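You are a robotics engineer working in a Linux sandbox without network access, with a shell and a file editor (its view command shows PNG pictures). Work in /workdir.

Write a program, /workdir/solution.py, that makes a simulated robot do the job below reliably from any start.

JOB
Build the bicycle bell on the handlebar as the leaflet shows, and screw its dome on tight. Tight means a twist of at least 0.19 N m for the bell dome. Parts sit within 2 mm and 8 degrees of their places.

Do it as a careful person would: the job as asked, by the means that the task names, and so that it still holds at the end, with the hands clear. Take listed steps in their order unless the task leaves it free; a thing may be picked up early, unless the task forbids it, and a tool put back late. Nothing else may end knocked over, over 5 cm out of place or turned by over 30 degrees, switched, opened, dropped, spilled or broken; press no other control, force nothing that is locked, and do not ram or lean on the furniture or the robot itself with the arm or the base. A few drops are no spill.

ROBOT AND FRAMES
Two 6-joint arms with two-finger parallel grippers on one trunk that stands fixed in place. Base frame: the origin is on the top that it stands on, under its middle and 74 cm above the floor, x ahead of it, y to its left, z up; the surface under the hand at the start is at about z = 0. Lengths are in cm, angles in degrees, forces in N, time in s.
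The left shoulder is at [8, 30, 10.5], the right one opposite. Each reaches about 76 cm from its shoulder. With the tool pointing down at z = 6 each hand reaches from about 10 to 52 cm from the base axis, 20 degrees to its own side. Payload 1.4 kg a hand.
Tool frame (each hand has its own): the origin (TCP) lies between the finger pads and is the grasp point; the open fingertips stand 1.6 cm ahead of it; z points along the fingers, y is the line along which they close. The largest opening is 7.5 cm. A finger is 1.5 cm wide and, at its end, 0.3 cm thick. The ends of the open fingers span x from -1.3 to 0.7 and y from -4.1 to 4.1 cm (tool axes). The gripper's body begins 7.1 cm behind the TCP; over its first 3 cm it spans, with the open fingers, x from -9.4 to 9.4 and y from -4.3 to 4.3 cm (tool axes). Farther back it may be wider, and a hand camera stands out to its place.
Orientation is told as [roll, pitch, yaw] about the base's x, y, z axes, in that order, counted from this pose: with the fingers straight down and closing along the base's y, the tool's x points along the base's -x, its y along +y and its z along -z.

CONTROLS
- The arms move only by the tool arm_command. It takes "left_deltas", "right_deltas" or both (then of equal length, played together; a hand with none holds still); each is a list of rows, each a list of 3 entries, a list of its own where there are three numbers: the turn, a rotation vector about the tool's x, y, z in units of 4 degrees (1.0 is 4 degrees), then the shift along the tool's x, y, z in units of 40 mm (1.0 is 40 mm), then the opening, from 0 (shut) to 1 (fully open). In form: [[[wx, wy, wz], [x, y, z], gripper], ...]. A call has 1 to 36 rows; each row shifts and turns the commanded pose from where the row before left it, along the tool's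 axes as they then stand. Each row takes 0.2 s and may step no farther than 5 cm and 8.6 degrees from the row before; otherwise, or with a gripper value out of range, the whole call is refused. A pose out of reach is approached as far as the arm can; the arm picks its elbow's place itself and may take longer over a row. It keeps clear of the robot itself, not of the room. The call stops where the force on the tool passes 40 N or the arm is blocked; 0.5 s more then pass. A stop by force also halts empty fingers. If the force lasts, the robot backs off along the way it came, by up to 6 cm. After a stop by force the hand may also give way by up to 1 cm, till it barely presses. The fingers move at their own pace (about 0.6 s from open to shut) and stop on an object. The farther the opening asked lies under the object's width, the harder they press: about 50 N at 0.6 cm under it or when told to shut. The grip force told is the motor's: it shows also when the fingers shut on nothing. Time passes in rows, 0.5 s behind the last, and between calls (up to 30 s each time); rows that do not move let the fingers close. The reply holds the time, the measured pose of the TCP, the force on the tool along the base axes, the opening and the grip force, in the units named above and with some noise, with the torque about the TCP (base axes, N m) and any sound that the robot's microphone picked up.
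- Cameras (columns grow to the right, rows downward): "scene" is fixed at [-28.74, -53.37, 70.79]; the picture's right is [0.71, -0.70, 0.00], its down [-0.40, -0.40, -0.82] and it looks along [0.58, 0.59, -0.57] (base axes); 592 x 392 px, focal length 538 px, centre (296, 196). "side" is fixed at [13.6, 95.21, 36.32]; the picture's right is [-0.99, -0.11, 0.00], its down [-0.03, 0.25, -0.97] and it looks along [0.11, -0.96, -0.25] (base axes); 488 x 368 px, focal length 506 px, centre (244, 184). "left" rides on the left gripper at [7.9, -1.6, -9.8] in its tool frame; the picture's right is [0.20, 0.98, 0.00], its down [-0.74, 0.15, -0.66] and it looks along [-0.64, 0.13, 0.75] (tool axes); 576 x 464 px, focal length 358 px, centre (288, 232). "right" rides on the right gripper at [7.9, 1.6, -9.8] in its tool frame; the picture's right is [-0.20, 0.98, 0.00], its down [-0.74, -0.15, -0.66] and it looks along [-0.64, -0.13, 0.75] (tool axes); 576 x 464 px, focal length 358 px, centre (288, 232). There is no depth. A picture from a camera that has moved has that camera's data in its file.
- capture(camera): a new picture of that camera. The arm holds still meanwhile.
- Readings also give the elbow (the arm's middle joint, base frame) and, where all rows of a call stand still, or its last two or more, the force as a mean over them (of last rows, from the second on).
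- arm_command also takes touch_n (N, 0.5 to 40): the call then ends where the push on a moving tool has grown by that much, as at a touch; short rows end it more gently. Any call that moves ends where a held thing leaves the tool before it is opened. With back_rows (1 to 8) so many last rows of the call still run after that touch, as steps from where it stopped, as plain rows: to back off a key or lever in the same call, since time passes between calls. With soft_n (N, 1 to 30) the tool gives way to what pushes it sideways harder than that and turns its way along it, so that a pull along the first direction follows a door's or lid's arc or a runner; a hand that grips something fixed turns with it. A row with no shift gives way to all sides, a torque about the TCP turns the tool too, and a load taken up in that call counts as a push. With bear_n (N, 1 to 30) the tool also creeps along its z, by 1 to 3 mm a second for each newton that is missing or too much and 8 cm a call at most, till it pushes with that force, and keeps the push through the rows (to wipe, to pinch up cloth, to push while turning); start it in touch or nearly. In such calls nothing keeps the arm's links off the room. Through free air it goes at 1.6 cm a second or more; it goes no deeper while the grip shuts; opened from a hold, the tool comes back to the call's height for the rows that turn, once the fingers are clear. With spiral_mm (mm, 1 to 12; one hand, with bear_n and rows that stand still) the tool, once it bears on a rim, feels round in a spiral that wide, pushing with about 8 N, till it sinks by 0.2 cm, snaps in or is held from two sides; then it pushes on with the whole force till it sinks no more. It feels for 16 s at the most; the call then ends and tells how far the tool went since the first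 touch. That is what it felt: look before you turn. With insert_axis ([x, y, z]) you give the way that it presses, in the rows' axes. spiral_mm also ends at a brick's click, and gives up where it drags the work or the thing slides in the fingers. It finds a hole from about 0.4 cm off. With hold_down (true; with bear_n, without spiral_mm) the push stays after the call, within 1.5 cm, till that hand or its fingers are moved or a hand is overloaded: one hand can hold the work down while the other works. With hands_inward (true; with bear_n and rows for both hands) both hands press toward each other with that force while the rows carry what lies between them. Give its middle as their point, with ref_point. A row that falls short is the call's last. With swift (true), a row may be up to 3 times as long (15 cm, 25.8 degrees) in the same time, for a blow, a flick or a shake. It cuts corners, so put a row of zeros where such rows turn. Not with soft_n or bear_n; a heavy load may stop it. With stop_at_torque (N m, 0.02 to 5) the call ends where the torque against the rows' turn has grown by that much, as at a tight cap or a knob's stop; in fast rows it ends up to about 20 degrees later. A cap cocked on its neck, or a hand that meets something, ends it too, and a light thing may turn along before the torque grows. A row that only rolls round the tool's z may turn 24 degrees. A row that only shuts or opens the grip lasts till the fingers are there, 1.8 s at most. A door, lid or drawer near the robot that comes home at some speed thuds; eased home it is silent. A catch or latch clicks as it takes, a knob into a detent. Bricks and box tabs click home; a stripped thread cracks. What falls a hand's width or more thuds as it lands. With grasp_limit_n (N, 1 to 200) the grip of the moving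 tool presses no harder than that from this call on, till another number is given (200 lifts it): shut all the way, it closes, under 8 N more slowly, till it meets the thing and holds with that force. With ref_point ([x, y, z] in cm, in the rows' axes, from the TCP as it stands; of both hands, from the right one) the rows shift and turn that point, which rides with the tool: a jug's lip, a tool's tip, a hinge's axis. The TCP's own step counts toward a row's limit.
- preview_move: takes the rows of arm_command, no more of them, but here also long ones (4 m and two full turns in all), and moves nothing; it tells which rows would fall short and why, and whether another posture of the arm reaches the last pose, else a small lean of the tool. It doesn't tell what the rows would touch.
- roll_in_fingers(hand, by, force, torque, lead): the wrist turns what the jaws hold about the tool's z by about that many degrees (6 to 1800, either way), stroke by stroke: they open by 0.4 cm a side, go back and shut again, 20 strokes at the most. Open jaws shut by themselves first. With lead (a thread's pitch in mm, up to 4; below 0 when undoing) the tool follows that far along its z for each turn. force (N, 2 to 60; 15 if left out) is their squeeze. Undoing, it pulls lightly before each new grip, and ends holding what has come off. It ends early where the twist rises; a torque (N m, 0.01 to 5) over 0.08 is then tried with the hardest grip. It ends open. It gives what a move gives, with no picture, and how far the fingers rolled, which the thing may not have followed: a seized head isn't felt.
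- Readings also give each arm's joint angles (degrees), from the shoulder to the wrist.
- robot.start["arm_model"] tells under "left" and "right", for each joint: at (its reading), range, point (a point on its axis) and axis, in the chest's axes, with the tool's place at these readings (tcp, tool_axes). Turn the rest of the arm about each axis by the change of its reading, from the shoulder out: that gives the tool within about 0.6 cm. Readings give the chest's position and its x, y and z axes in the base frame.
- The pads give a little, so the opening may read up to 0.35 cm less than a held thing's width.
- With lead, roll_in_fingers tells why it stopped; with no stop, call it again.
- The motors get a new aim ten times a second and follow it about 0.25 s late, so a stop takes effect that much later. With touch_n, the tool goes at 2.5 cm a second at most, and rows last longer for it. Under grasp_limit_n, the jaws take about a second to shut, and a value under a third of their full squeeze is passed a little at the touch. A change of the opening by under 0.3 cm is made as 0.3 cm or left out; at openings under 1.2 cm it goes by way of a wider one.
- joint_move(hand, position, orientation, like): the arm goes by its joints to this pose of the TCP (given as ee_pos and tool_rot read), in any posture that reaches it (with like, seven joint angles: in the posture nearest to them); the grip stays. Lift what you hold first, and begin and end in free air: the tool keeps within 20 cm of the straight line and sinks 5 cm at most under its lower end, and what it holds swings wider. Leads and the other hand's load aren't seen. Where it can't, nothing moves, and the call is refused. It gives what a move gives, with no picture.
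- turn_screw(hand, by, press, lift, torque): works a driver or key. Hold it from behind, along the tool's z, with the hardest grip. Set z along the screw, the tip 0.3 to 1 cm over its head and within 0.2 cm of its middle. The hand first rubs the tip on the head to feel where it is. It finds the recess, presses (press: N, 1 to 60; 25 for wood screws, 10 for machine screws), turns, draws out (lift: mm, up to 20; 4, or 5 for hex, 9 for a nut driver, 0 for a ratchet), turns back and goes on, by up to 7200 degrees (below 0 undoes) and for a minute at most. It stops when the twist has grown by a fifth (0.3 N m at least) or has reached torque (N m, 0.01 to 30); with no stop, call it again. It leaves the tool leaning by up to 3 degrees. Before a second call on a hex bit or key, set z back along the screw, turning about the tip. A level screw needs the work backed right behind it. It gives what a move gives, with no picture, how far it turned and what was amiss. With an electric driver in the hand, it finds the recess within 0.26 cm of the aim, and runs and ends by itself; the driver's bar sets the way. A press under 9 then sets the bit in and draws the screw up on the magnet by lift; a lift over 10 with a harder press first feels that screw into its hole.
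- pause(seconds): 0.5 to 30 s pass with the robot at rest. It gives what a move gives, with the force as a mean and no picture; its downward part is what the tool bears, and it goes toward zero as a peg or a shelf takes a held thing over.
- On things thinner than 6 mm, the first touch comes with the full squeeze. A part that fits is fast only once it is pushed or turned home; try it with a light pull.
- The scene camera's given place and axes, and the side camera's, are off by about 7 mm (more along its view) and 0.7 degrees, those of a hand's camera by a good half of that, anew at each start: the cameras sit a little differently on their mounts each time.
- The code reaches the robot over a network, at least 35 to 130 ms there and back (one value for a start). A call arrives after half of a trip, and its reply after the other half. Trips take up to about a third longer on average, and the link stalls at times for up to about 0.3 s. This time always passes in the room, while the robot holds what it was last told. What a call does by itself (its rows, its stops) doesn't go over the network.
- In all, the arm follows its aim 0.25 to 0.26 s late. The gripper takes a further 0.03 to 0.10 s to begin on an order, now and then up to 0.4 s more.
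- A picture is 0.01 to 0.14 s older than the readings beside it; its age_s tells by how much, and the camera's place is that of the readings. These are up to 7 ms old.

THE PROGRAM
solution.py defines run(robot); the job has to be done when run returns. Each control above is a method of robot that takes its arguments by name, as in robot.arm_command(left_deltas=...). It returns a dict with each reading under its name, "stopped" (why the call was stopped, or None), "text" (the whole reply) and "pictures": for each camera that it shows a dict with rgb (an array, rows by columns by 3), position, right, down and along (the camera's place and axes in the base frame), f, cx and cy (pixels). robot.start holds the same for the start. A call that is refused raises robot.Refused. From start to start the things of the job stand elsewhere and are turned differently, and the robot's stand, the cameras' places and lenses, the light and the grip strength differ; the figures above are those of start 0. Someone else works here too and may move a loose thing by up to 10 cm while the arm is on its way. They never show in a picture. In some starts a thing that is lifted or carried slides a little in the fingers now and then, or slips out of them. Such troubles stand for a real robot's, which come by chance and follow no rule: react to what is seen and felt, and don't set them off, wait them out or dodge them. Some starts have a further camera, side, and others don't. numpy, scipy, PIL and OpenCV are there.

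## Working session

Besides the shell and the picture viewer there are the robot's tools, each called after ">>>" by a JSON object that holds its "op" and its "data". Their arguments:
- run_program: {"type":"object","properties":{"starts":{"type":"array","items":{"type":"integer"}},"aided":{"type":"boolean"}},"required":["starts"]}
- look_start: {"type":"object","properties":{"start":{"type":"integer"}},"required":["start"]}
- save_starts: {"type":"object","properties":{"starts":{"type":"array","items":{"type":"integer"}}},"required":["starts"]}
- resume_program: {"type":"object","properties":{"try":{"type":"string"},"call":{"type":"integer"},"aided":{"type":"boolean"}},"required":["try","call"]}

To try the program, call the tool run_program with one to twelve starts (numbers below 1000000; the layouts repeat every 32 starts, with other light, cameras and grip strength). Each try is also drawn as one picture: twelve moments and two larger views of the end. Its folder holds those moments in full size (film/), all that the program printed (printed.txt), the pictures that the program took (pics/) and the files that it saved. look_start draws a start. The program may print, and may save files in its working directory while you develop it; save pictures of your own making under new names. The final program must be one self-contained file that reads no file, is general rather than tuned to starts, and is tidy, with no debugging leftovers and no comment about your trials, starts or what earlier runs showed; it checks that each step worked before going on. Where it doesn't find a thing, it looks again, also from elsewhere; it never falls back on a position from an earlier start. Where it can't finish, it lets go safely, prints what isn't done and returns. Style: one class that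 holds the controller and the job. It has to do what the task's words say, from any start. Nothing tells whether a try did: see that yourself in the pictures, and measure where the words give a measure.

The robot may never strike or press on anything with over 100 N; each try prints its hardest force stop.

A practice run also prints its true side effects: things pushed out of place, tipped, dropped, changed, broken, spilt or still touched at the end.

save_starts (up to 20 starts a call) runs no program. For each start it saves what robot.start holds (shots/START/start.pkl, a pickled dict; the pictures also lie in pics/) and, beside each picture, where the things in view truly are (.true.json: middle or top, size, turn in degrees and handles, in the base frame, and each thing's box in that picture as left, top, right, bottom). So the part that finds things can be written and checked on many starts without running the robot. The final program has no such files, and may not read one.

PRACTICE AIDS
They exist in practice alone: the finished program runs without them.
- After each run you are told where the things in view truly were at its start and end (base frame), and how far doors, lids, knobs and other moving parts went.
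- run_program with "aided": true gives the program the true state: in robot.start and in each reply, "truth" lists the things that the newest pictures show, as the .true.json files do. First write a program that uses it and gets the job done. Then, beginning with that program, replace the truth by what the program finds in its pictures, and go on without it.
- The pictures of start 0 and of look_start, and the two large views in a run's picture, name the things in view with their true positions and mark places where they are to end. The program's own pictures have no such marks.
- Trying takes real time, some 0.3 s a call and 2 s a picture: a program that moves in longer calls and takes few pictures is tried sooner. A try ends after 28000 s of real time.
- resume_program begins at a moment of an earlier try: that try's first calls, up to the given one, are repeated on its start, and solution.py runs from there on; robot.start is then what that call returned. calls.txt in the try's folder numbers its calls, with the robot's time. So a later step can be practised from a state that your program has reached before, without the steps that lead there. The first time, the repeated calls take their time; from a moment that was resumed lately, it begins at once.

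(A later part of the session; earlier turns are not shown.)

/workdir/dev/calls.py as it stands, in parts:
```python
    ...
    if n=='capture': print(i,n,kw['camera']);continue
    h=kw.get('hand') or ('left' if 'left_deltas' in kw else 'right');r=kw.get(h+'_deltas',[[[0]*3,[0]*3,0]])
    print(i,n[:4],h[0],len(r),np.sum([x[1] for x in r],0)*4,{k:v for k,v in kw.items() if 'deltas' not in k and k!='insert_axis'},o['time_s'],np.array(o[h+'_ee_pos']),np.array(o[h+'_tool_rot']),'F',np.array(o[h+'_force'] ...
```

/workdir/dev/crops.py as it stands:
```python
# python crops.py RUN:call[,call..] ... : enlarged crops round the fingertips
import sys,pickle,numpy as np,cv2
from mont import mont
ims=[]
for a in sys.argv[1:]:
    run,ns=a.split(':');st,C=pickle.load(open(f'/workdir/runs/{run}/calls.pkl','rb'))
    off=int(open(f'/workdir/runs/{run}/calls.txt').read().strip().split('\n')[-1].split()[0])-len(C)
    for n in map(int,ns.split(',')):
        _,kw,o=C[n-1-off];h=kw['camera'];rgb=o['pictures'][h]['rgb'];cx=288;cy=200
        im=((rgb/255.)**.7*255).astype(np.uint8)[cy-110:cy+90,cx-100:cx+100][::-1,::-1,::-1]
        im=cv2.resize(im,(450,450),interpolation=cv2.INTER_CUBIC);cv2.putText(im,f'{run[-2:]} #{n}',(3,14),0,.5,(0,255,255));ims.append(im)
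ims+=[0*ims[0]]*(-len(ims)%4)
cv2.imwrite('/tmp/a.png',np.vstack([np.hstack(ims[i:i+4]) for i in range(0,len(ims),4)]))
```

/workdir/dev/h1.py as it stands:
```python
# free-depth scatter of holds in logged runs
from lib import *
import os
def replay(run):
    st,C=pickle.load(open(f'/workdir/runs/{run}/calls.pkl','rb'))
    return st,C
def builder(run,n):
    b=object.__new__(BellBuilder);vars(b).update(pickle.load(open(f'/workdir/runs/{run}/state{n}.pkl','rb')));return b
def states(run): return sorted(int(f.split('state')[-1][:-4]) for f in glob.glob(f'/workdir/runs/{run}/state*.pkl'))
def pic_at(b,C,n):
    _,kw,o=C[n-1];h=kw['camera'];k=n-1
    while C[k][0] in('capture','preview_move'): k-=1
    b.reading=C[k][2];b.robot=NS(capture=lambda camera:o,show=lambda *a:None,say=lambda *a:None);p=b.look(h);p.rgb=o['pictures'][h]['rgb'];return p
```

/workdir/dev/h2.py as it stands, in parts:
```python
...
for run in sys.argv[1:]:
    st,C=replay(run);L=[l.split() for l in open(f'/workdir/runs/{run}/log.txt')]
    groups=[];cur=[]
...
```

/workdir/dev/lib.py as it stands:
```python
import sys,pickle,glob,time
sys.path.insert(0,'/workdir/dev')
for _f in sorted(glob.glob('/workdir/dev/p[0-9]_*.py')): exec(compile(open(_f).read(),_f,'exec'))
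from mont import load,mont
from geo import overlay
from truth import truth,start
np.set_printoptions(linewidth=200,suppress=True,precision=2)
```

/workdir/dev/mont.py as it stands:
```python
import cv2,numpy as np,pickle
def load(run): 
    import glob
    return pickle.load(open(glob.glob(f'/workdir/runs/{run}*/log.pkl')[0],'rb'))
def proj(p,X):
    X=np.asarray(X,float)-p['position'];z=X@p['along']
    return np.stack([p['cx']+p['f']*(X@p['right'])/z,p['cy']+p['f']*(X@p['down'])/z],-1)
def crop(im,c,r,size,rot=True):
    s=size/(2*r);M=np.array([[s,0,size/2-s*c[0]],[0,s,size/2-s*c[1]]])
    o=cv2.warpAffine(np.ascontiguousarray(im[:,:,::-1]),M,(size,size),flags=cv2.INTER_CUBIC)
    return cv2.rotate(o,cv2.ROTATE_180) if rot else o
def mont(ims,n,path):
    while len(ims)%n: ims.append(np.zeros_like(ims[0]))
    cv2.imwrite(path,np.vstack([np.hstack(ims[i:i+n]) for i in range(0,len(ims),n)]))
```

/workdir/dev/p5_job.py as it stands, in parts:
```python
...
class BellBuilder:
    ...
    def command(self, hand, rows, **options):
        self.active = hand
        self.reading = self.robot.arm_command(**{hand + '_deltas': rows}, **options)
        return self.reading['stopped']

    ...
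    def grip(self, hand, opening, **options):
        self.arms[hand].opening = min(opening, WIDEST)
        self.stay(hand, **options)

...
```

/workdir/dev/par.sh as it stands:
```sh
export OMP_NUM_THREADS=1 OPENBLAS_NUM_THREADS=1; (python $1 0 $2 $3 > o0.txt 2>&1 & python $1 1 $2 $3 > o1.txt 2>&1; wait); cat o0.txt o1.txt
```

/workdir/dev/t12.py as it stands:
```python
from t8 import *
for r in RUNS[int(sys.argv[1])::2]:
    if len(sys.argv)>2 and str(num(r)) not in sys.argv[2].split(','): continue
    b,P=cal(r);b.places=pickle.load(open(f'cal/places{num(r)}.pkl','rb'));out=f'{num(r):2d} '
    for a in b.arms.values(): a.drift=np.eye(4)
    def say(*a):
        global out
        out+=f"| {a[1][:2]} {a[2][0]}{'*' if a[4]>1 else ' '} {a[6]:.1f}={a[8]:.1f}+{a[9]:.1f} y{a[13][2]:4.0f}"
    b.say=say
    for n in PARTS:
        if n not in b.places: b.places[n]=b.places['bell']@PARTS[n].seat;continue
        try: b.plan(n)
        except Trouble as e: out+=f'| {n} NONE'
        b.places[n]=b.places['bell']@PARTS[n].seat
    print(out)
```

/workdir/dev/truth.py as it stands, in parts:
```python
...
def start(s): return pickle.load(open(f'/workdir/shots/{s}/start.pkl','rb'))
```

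```bash
cd /workdir/dev; cat > l1.py <<'E'
from h1 import *
for run in sys.argv[1:]:
    st,C=replay(run);L=[l.split() for l in open(f'/workdir/runs/{run}/log.txt')]
    for i,l in enumerate(L):
        if l[2]=='lower':
            n=int(l[1][1:]);h='left' if 'left_deltas' in C[n-1][1] else 'right';k=n;seq=[]
            while C[k-1][0]=='arm_command' and len(C[k-1][1].get(h+'_deltas',[]))==1 and k>2 and C[k-2][0]=='arm_command':
                o,p=C[k-1][2],C[k-2][2];seq.append(f"{100*(p[h+'_ee_pos'][2]-o[h+'_ee_pos'][2]):.0f}/{o[h+'_force'][2]:.1f}");k-=1
            o=C[n-1][2];a=C[n][2] if C[n][0]=='arm_command' else o
            r=norm(np.array(o[h+'_ee_pos'][:2])-[6,30 if h=='left' else -30])
            print(run[-2:],n,l[3][0],f'r{r:.0f}',L[i+1][2][:5],' '.join(seq[::-1][-9:]),'| ease %.0f/%.1f'%(100*(a[h+'_ee_pos'][2]-o[h+'_ee_pos'][2]),a[h+'_force'][2]) if l[3]=='bears' else '')
E
python l1.py 029_start68 029_start74 029_start67 028_start69
```

```text
68 36 b r42 touch 23/0.8 27/0.7 7/1.5 5/3.6 | ease 6/2.1
68 46 f r41 grip 20/-0.4 6/0.4 20/0.1 7/0.7 14/0.3 8/0.1 
68 57 b r40 plan 14/1.6 2/3.7 | ease 3/1.3
68 68 b r25 touch 19/0.3 25/1.4 1/2.9 3/6.4 | ease 3/3.5
68 77 f r24 grip 16/0.1 17/0.7 17/0.6 12/0.5 32/0.6 
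68 102 b r32 ancho 21/0.5 23/0.4 28/-0.6 25/0.5 20/0.4 15/1.4 3/2.4 3/5.9 | ease 2/1.1
68 117 b r23 touch 17/-0.1 25/0.5 20/0.7 22/2.1 2/3.2 1/5.8 | ease 3/1.8
68 126 f r23 grip 20/0.7 10/0.1 24/0.8 21/0.6 6/0.2 
68 171 b r43 ancho 18/0.3 12/1.6 4/2.7 1/1.4 1/3.0 1/3.1 3/2.2 -1/5.3 | ease 33/0.3
68 193 b r43 ancho 42/-0.2 1/0.0 8/2.7 4/3.4 -2/3.8 | ease 28/-0.2
68 217 b r43 ancho 19/1.2 15/-1.4 1/1.2 8/1.9 0/4.9 | ease 4/1.2
68 250 b r43 ancho 22/0.2 27/0.6 17/-0.3 39/0.7 20/0.8 19/2.0 3/0.8 -1/3.5 2/4.9 | ease 5/-0.8
68 269 b r46 touch 5/1.3 1/2.1 -6/3.4 1/2.3 7/3.9 2/3.5 1/3.4 4/3.5 0/4.2 | ease 57/-0.7
68 280 f r46 grip 0/-0.3 0/0.3 7/0.5 19/0.8 28/0.8 10/-0.5 38/-0.1 
68 303 b r47 touch 25/-1.3 3/0.7 29/0.1 19/1.1 5/1.1 7/1.8 5/2.3 -1/2.9 -3/4.6 | ease 59/0.1
68 310 f r47 grip 33/1.6 2/-0.3 16/0.1 
68 327 b r19 touch 14/3.1 4/3.8 | ease 1/3.6
68 336 b r19 grip 26/-0.6 28/0.8 12/0.3 3/3.1 1/4.4 | ease 1/3.4
68 347 b r34 plan 23/0.4 16/-0.5 9/0.0 20/3.2 0/3.7 | ease 5/1.7
68 359 b r31 touch 30/0.1 10/1.0 25/2.1 0/3.3 1/3.9 | ease 3/1.3
68 369 f r31 grip 2/-0.3 8/0.3 4/0.3 19/0.6 20/0.1 9/0.5 
68 397 b r34 ancho 1/4.3 | ease 2/1.9
68 447 b r30 plan 33/0.2 21/0.3 30/-0.4 0/3.2 4/3.8 | ease 1/2.8
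68 457 b r30 touch 19/0.5 22/0.5 24/1.3 5/5.4 | ease 2/0.7
68 466 f r30 grip 10/0.8 24/0.2 7/0.9 17/0.3 36/-1.0 
68 505 b r34 ancho 6/1.5 11/0.8 28/0.2 1/2.5 -1/5.3 | ease 3/-0.6
68 521 b r32 touch 38/-0.4 17/0.3 12/0.9 25/0.4 12/2.9 2/4.6 | ease 2/2.4
68 530 f r32 grip 21/-0.4 23/0.6 -1/0.5 12/0.2 25/0.4 
68 556 b r44 ancho 22/0.5 33/0.0 10/1.4 27/0.5 5/-0.4 12/2.3 2/3.1 6/3.3 1/5.1 | ease 5/-0.5
68 570 b r32 touch 25/0.5 29/0.8 11/0.9 15/2.6 1/3.9 | ease 0/3.1
68 579 f r32 grip 9/1.1 34/0.9 13/0.1 22/0.7 8/0.1 
68 607 b r33 start 9/0.0 13/0.1 15/-0.3 25/0.9 2/3.6 | ease 4/-4.0
68 724 f r29 grip 29/0.5 25/0.0 22/0.3 19/0.4 
68 726 f r29 ancho  
74 36 b r14 touch 29/0.8 24/1.5 2/3.5 3/4.4 | ease 2/3.1
74 44 f r14 grip 18/1.0 19/0.8 24/-0.2 20/-0.1 
74 64 b r38 ancho 2/0.9 -2/2.0 6/2.4 0/3.0 2/3.2 0/6.5 | ease 15/-0.7
74 84 b r37 ancho 25/0.4 21/0.4 5/2.5 2/5.4 | ease 3/-1.0
74 113 b r38 ancho 29/0.3 18/-0.1 46/0.9 28/-0.1 16/1.5 2/1.6 0/3.5 3/3.5 2/4.0 | ease 5/0.4
74 134 f r25 grip 10/0.2 18/-0.1 26/0.1 6/1.1 
74 138 b r25 ancho 0/1.8 1/5.3 | ease 0/3.3
74 153 b r21 touch 24/0.5 32/-0.8 17/-1.3 11/0.9 9/0.0 11/3.4 0/3.8 | ease 4/0.3
74 161 f r21 grip 18/0.7 15/0.3 10/0.4 26/0.3 
74 203 b r37 ancho 19/0.7 6/-0.3 9/3.9 -1/4.4 | ease 4/-0.6
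74 223 b r37 ancho 26/1.7 1/3.9 | ease 0/1.8
74 253 b r37 ancho 7/0.2 26/0.2 3/1.4 40/0.2 31/0.5 20/0.0 26/4.7 3/3.1 0/5.3 | ease 0/0.8
74 266 b r23 touch 19/0.6 22/0.2 23/1.2 0/3.1 2/6.6 | ease 3/1.9
74 276 f r23 grip 9/-0.2 13/-0.6 21/0.6 33/0.3 4/0.0 13/0.2 
74 327 b r38 plan 34/0.6 22/0.4 10/0.1 18/1.6 0/2.0 0/4.5 | ease 4/1.4
74 341 b r37 touch 37/-0.4 30/0.0 12/0.1 10/0.2 26/0.8 2/2.9 0/4.7 | ease 3/2.1
74 353 f r37 grip 0/-0.5 6/0.5 20/-0.6 21/-0.4 22/-0.3 0/-0.4 2/0.2 12/0.6 
74 369 b r28 ancho 15/1.2 23/-1.3 17/-0.2 4/2.4 1/4.3 | ease 4/-0.3
74 384 b r24 touch 29/1.6 28/0.4 13/0.2 8/2.6 2/5.0 | ease 2/2.6
74 393 f r24 grip 16/-0.5 13/0.6 6/0.7 17/0.5 43/-0.6 
74 424 b r38 ancho 17/0.6 18/-0.5 36/0.7 30/0.1 27/0.2 12/0.3 19/2.0 4/2.3 3/5.7 | ease 1/0.8
74 439 b r33 touch 35/0.0 19/-0.5 29/0.5 22/0.9 2/2.6 2/4.3 | ease 2/2.1
74 450 f r33 grip 3/0.4 20/0.6 9/0.9 31/0.5 19/-0.1 1/0.5 33/-0.8 
74 465 b r32 touch 19/0.4 43/-1.8 7/0.4 10/4.1 -3/3.3 1/4.8 | ease 2/0.3
74 475 f r32 grip 7/0.0 14/0.7 20/0.8 32/0.4 6/0.3 17/-0.2 
74 502 b r28 start 19/0.1 24/-0.3 24/-0.3 11/2.8 4/5.6 | ease 4/-0.4
67 34 b r17 touch 25/0.0 32/0.2 6/3.6 | ease 0/2.8
67 42 f r17 grip 11/0.3 23/0.0 31/-0.1 12/1.5 
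67 56 b r26 plan 49/-0.5 4/0.0 14/-0.2 23/1.6 5/3.6 | ease 0/3.3
67 67 b r26 touch 22/1.1 24/1.2 13/1.8 2/3.1 2/5.6 | ease 4/2.4
67 76 f r25 grip 13/0.4 17/0.6 16/0.3 38/0.4 14/0.4 
67 97 b r26 ancho 25/0.2 19/0.0 26/0.4 23/0.8 16/-0.2 15/0.4 20/1.8 5/3.7 | ease 4/0.7
67 110 b r50 touch 5/0.5 10/2.2 -2/3.0 3/2.4 2/4.9 | ease 20/-0.2
67 117 f r51 grip 16/-0.6 41/0.8 28/0.1 
67 138 b r29 ancho 3/0.4 19/-0.2 29/-0.4 16/0.4 18/1.2 26/-0.9 21/-0.8 4/3.3 2/4.5 | ease 6/-0.5
67 151 b r41 touch 25/-0.1 27/0.5 3/0.3 17/2.3 4/4.1 | ease 5/3.2
67 160 f r41 grip 16/0.2 19/0.3 19/-0.1 14/-1.1 7/-0.2 
67 179 b r28 ancho 12/0.6 10/4.0 -1/4.6 | ease 1/0.6
67 205 b r28 ancho 24/0.4 13/0.9 20/-0.1 15/3.0 4/3.5 0/6.2 | ease 3/0.7
67 219 b r20 touch 25/0.5 31/-0.7 10/-0.4 5/3.7 | ease 0/2.0
67 227 f r20 grip 9/1.3 17/-0.1 23/1.0 27/0.1 
67 236 b r36 plan 18/-0.1 22/1.1 28/0.6 5/4.7 | ease 2/2.2
67 248 b r30 touch 18/-0.6 29/1.1 24/-0.3 4/2.3 -1/4.5 | ease 2/2.1
67 257 f r30 grip 2/0.1 1/-0.1 14/0.4 30/-0.4 18/0.3 
67 282 b r28 ancho 27/0.1 13/0.2 26/0.0 24/-1.2 9/0.2 27/0.7 46/1.1 7/2.1 1/3.7 | ease 3/0.0
67 293 b r31 touch 26/0.4 22/1.1 2/4.1 | ease 0/3.4
67 302 f r31 grip 18/0.1 2/0.9 9/-0.4 22/-0.8 32/0.2 
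67 412 b r32 touch 27/0.8 26/1.4 7/2.5 1/4.0 | ease 2/1.6
67 422 f r32 grip 10/0.5 16/0.3 2/0.7 26/0.5 20/0.8 14/1.1 
67 435 b r26 plan 39/-0.8 5/3.0 0/3.3 2/4.2 | ease 3/2.4
69 41 b r16 touch 24/0.0 32/0.5 13/1.6 3/3.3 2/6.4 | ease 2/3.9
69 50 f r16 grip 18/0.9 23/0.3 15/0.9 18/1.3 20/0.7 
69 70 b r42 plan 34/-0.3 24/1.3 15/-0.8 25/1.7 0/2.3 3/3.9 | ease -3/-0.1
69 82 b r42 touch 28/1.1 21/2.5 -2/2.2 6/4.2 1/5.8 | ease 5/1.1
69 92 f r42 grip 21/0.3 22/0.4 10/-0.1 -4/0.3 0/0.6 17/-0.7 
69 112 b r26 ancho 20/2.8 1/4.0 | ease 1/2.3
69 145 b r26 ancho 21/-0.2 12/0.3 17/0.2 26/0.5 21/-0.1 28/1.0 3/1.2 5/4.1 | ease 2/1.8
69 160 b r47 touch 16/-0.8 12/0.2 25/3.7 7/1.0 -1/2.7 0/1.9 3/3.6 | ease 7/1.5
69 168 f r47 grip 12/0.4 30/-0.6 14/0.2 10/-0.1 
69 199 b r29 ancho 13/0.5 9/0.9 29/-0.7 17/-0.3 25/0.3 17/0.5 15/1.0 0/2.9 2/6.4 | ease 7/-0.7
69 212 b r39 touch 30/0.6 19/0.4 4/2.3 1/2.8 0/3.8 | ease 3/2.0
69 221 f r39 grip 37/-0.2 4/0.2 20/0.6 10/0.7 
69 264 b r27 ancho 13/-0.5 17/1.4 8/1.4 14/0.9 23/3.2 0/3.3 4/5.1 | ease 23/-0.1
69 277 b r27 ancho 2/2.4 -1/3.7 | ease 0/-0.6
69 318 b r27 ancho 27/1.0 18/0.5 13/-0.3 27/0.5 14/3.9 1/4.4 | ease 4/0.5
69 335 f r23 grip 26/0.4 26/1.1 5/0.9 9/-0.3 
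69 338 f r23 ancho 2/2.5 
69 349 b r27 touch 25/0.0 14/1.0 17/1.6 3/2.6 0/4.3 | ease 3/0.5
69 358 f r27 grip 10/-0.4 11/-0.8 25/-0.6 21/1.1 19/0.7 
69 403 b r28 ancho 42/0.9 14/-0.2 26/-0.3 14/0.0 23/-0.8 8/-0.1 9/2.5 3/1.7 1/4.8 | ease 19/0.2
69 419 f r28 grip 28/-1.4 12/0.1 20/1.2 23/-0.2 
69 422 b r28 ancho 28/-1.4 12/0.1 20/1.2 23/-0.2 2/2.0 -1/0.3 2/3.8 | ease 1/3.1
69 434 b r16 touch 15/0.7 26/-0.3 7/0.0 10/3.3 3/5.5 | ease 5/1.2
69 442 f r15 grip 19/0.8 17/0.6 42/1.2 7/0.4 
69 481 b r27 start 20/-0.7 5/0.3 17/2.7 2/3.2 0/3.4 2/8.4 | ease 3/0.9
```

```bash
cd /workdir/dev; awk '{n=substr($2,2)+0} n>=281&&n<=320' ../runs/029_start74/log.txt | grep -v anchor| cut -c1-130; awk '{n=substr($2,2)+0} n>=397&&n<=441' ../runs/029_start68/log.txt | grep -v anchor| cut -c1-130; python crops.py 029_start74:269,281,317,320 029_start67:415,313,319 029_start72:160
```

```text
 293.9 #281 hold bridge [0.67 0.71] [ 0.09  1.08 -0.68  0.01  0.    0.  ] TRUE dz -0.05 free -0.36 tilt 10
 293.9 #281 line up 3.3 [-1.23 -0.15 -0.25  0.59 -0.12  0.19]
 297.7 #286 hold bridge [0.63 0.66] [ 0.07  0.59 -0.1  -0.   -0.    0.  ] TRUE dz -0.07 free -0.36 tilt 11
 297.7 #286 line up 3.3 [-0.99 -0.9  -0.88 -0.17  0.06 -0.16]
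 302.5 #292 hold bridge [0.63 0.63] [ 0.03  0.11  0.09  0.02 -0.    0.  ] TRUE dz -0.05 free -0.23 tilt 12
 302.5 #292 line up 1.68 [0.12 0.52 1.01 0.13 0.01 0.04]
 305.9 #297 hold bridge [0.63 0.64] [ 0.01  0.04 -0.    0.    0.    0.  ] TRUE dz -0.04 free -0.17 tilt 11
 305.9 #297 line up 1.68 [-0.08  0.34  0.07  0.07  0.02  0.05]
 309.4 #302 hold bridge [0.67 0.68] [ 0.02  0.06  0.58 -0.   -0.01  0.  ] TRUE dz -0.06 free -0.20 tilt 10
 309.4 #302 line up 1.68 [-0.39 -0.39  0.2  -0.07 -0.13  0.23]
 312.9 #307 hold bridge [0.68 0.68] [ 0.01  0.03 -0.4  -0.01 -0.01  0.  ] TRUE dz -0.07 free -0.28 tilt 11
 312.9 #307 line up 1.68 [-0.14 -0.24 -0.56 -0.2   0.01 -0.18]
 316.4 #312 hold bridge [0.65 0.66] [-0.01 -0.07  0.3   0.01 -0.01  0.  ] TRUE dz -0.03 free -0.05 tilt 11
 316.4 #312 line up 1.68 [-0.06  0.86  0.64  0.12 -0.05  0.16]
 320.0 #317 hold bridge [0.72 0.72] [ 0.02  0.   -0.06 -0.    0.    0.  ] TRUE dz -0.08 free -0.19 tilt 10
 320.0 #317 line up 1.68 [-0.34 -0.79 -0.3   0.04 -0.15  0.31]
 320.0 #317 TROUBLE the bridge could not be lined up
 324.7 #320 hold bridge [0.75 0.75] [ 0.03 -0.21 -0.59 -0.01  0.02  0.  ] TRUE dz -0.06 free -0.23 tilt 11
 463.8 #397 lower bears [-0.06  0.08 -0.07  0.1   0.09 -0.56] [0.25 0.01 0.5  4.3 ]
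 464.6 #399 hold bridge [0.77 0.77] [-0.04  0.02  0.01  0.    0.    0.  ] TRUE dz -0.16 free -0.04 tilt 6
 464.6 #399 home? [-0.34  0.26  0.16  0.12  0.09 -0.62]
 469.0 #404 hold bridge [0.74 0.78] [ 0.13 -0.58 -0.14 -0.01  0.01 -0.  ] TRUE dz 0.02 free 0.07 tilt 7
 469.0 #404 line up 3.3 [ 0.51  0.33 -0.24 -0.19  0.13  0.05]
 470.2 #406 hold bridge [0.78 0.78] [ 0.02 -0.48  0.56 -0.    0.   -0.  ] TRUE dz 0.10 free 0.09 tilt 7
 470.2 #406 line up 3.3 [ 0.26 -0.34  0.34 -0.04  0.21  0.31]
 471.5 #408 hold bridge [0.82 0.82] [ 0.1  -0.15 -0.1   0.   -0.   -0.  ] TRUE dz 0.06 free 0.05 tilt 6
 471.5 #408 line up 3.3 [-0.04 -0.02  0.04 -0.08 -0.11 -0.06]
 476.4 #414 hold bridge [0.8  0.81] [ 0.06 -0.13  0.16  0.   -0.01 -0.  ] TRUE dz 0.04 free 0.09 tilt 6
 476.4 #414 line up 1.68 [ 0.52  1.05  0.12  0.09 -0.14 -0.1 ]
 479.9 #419 hold bridge [0.79 0.79] [ 0.04 -0.18  0.08  0.   -0.01 -0.  ] TRUE dz 0.09 free 0.13 tilt 5
 479.9 #419 line up 1.68 [ 0.23 -0.39  0.15 -0.03  0.06  0.15]
 483.5 #424 hold bridge [0.86 0.86] [ 0.02 -0.03 -0.02 -0.    0.01 -0.  ] TRUE dz 0.05 free 0.09 tilt 5
 483.5 #424 line up 1.68 [-0.17  0.38  0.02 -0.03  0.13 -0.06]
 487.0 #429 hold bridge [0.78 0.78] [ 0.04 -0.06  0.11  0.   -0.   -0.  ] TRUE dz 0.03 free 0.11 tilt 5
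 487.0 #429 line up 1.68 [ 0.33 -0.22  0.24  0.12 -0.07  0.1 ]
 490.6 #434 hold bridge [0.86 0.86] [ 0.03 -0.    0.05 -0.    0.   -0.  ] TRUE dz 0.08 free 0.07 tilt 5
 490.6 #434 line up 1.68 [-0.38  0.35 -0.32 -0.08  0.09 -0.01]
 493.4 #438 hold bridge [0.85 0.85] [ 0.02 -0.08 -0.1  -0.    0.01 -0.  ] TRUE dz 0.08 free 0.06 tilt 5
 493.4 #438 line up 1.68 [-0.19  0.21 -0.03 -0.11  0.07 -0.03]
 493.4 #438 TROUBLE the bridge could not be lined up
 500.8 #441 hold bridge [0.7  0.86] [ 2.46 -9.21  2.21 -0.04  0.   -0.  ] TRUE dz 0.01 free 0.04 tilt 6
```

View /tmp/a.png

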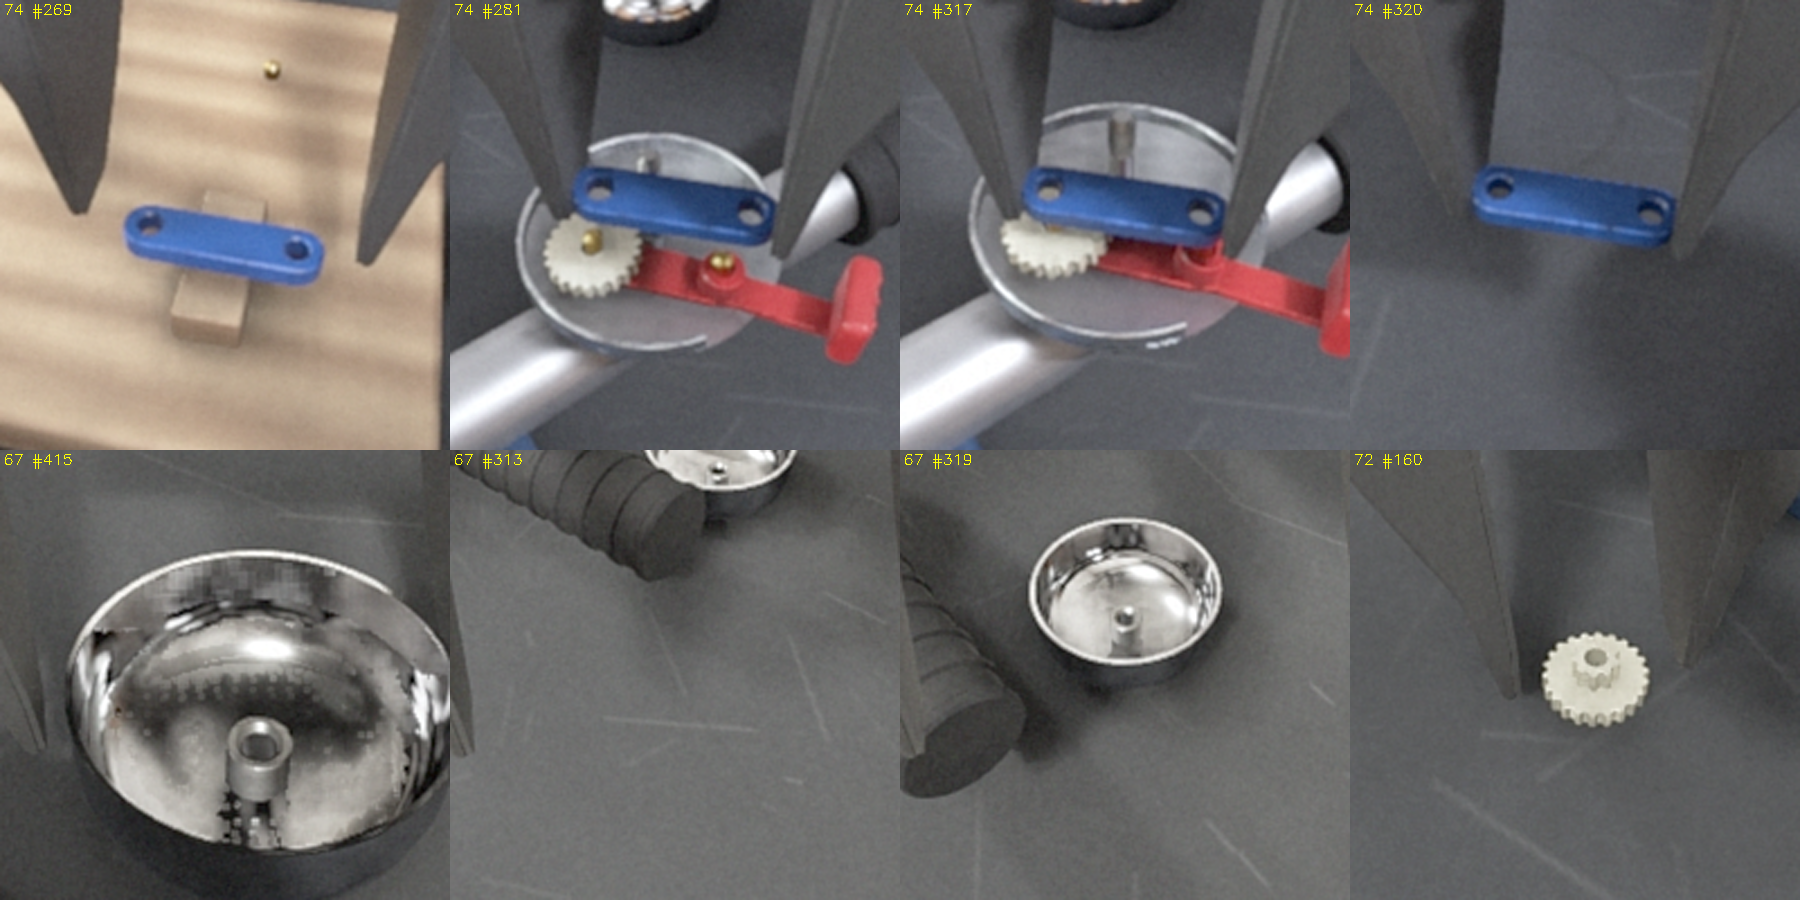

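```bash
cd /workdir/dev
awk '{n=substr($2,2)+0} n>=138&&n<=160' ../runs/029_start72/log.txt | cut -c1-150; awk '{n=substr($2,2)+0} n>=305&&n<=326' ../runs/029_start67/log.txt | cut -c1-150; python - <<'E'
from lib import *
st=start(0);print(st['arm_model']['right'])
E
sh par.sh t12.py 39,42,48
```

```text
 179.8 #138 grip 1.73 36.1 [-0.08  0.1  -0.    0.04 -0.06  0.04]
 188.4 #140 TROUBLE the left arm was stopped: stopped in row 28 (left hand): the held thing left the tool; the commanded pose is now the measured one
 197.4 #144 spotted gear 0.79 1.0 [169.57 -55.12  -0.28  20.7   -1.86   0.99]
 197.4 #144 TROUBLE no way to take hold of the gear
 218.0 #148 spotted gear 0.78 1.0 [-1.73  0.69 -0.19 20.76 -1.44  0.01]
 218.0 #148 plan gear right stop 1 total 0.54 efforts 0.15 0.39 pick [ 2.09 -3.63 59.77 20.74 -1.48  1.9 ] put [ 2.11 -3.62 60.4  30.58 -4.47  9.2 ]
 218.0 #148 tight route [-1.6  -1.6  -1.6  -1.6  -1.6  -3.86]
 228.8 #151 hover gear [ 0.71  0.73 -1.01  0.79 -0.12 -0.07 -0.07  0.14] 1.0 [ 0.01  0.02 -0.06 -0.15 -0.34  0.05]
 234.5 #157 lower bears [-0.09  0.09 -0.    0.01  0.01 -0.14] [-0.   -0.    0.02  1.9   3.4   4.6 ]
 235.2 #158 touch [ 0.    0.   -0.27] -0.17 drift [ 0.    0.    0.    0.    0.   -0.05]
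 236.6 #160 close gear [0.66 0.68] 1.0 [-0.11  0.16 -0.21 -0.14 -0.12 -0.  ]
 236.6 #160 true TRUE dz 0.00 free -0.05 tilt 180
 379.9 #305 TROUBLE the right arm was stopped: stopped in row 7 (right hand): the held thing left the tool; the commanded pose is now the measured one
 397.3 #313 spotted dome 0.4 0.94 [ -0.46  -4.38  -8.24  38.02 -28.66  -0.09]
 397.3 #313 plan dome right stop 1 total 0.3 efforts 0.09 0.2 pick [  0.     0.    96.77  37.92 -28.66   2.  ] put [  0.     0.   135.05  29.62 -16.2 
 400.7 #315 hover dome [ 0.17  0.2  -4.74  6.47 -0.67  0.09  0.01 -0.16] 1.0 [-1.89  2.44  2.   -0.52 -0.19 -0.02]
 413.6 #319 spotted dome 0.3 1.0 [ -0.1   -0.25  -2.74  37.87 -28.7   -0.01]
 413.6 #319 plan dome right stop 1 total 0.3 efforts 0.09 0.2 pick [ -0.    -0.   -92.74  37.87 -28.76   2.  ] put [  0.     0.   135.05  29.62 -16.2 
 420.6 #321 hover dome [ 0.12  0.14 -7.72  3.28  0.71 -0.19 -0.42 -0.45] 1.0 [-0.82  0.69  0.59 -0.53 -0.64 -0.07]
 428.3 #325 spotted dome 0.3 1.0 [  7.05   4.83   8.01  37.93 -28.83  -0.1 ]
 428.3 #325 plan dome right stop 1 total 0.37 efforts 0.17 0.2 pick [  9.51  -1.77  97.83  37.85 -29.35   2.41] put [  0.     0.   135.05  29.62 -16.2
{'at': [0.4, 26.54, 0.0, 73.44, 81.65, 89.62, 0.45], 'range': [[-148.0, 173.0], [-88.0, 118.0], [0.0, 0.0], [2.0, 175.0], [-88.0, 88.0], [2.0, 178.0], [-118.0, 118.0]], 'point': [[6.0, -30.0, -4.09], [8.0, -29.98, 0.0], [8.0, -29.98, 0.0], [19.8, -29.9, 23.62], [44.97, -29.72, 25.28], [48.7, -29.7, 17.77], [44.65, -29.71, 14.36]], 'axis': [[0.0, 0.0, 1.0], [-0.007, 1.0, 0.0], [0.0, 0.0, 0.0], [-0.007, 1.0, 0.0], [-0.007, 1.0, 0.0], [-0.9996, -0.007, 0.0286], [-0.0286, 0.0064, -0.9996]], 'slides': [False, False, False, False, False, False, False], 'tcp': [39.88, -29.62, 1.39], 'tool_axes': [[-0.9996, 0.0009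, 0.0286], [0.001, 1.0, 0.0063], [-0.0286, 0.0064, -0.9996]]}
39 | le l  0.8=0.2+0.6 y-169| ge l  0.6=0.2+0.4 y  58| br r  0.9=0.4+0.6 y -49| striker NONE| do r  0.3=0.1+0.2 y -62
42 | le l  0.6=0.2+0.4 y -79| ge l  0.6=0.2+0.4 y-106| bridge NONE| st l* 1.5=0.1+0.1 y -30| do r  0.3=0.1+0.2 y 163
48 | le r* 6.1=0.1+0.1 y -90| ge r  0.7=0.3+0.4 y  60| br r  0.7=0.2+0.6 y 133| st l* 1.5=0.1+0.1 y-120| dome NONE
```

```bash
cd /workdir; ls dev; wc -l dev/p*.py
```

```text
__pycache__
a1.pkl
a1.py
base.pkl
base.py
base2.pkl
big0.pkl
big1.pkl
build.py
cal
calls.py
crops.py
data.py
e_dome.py
e_dome2.py
e_res.py
e_survey.py
e_touch.py
ed.py
f2.py
f3.py
fitshapes.py
geo.py
h1.py
h2.py
kin.py
l1.py
lib.py
logged.py
m1.py
m_base.py
m_base2.py
m_dome.py
m_fing.py
m_fing2.py
m_parts.py
m_scene.py
m_scene2.py
matches.pkl
mont.py
mounts.pkl
o.txt
o0.txt
o1.txt
p1_geometry.py
p2_shapes.py
p3_vision.py
p4_arm.py
p5_job.py
par.sh
res.sh
scene.pkl
scene2.pkl
seats.sh
sfm.py
shape.py
shw.py
t1.py
t10.py
t11.py
t12.py
t2.py
t3.py
t4.py
t5.py
t5b.py
t6.py
t7.py
t8.py
t9.py
truth.py
v1.py
v2.py
v3.py
v4.py
v8.py
v9.py
w1.py
w2.py
w3.py
w4.py
w5.py
walk34.pkl
walk43.pkl
walk59.pkl
  138 dev/p1_geometry.py
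  119 dev/p2_shapes.py
  227 dev/p3_vision.py
  128 dev/p4_arm.py
  788 dev/p5_job.py
 1400 total
```

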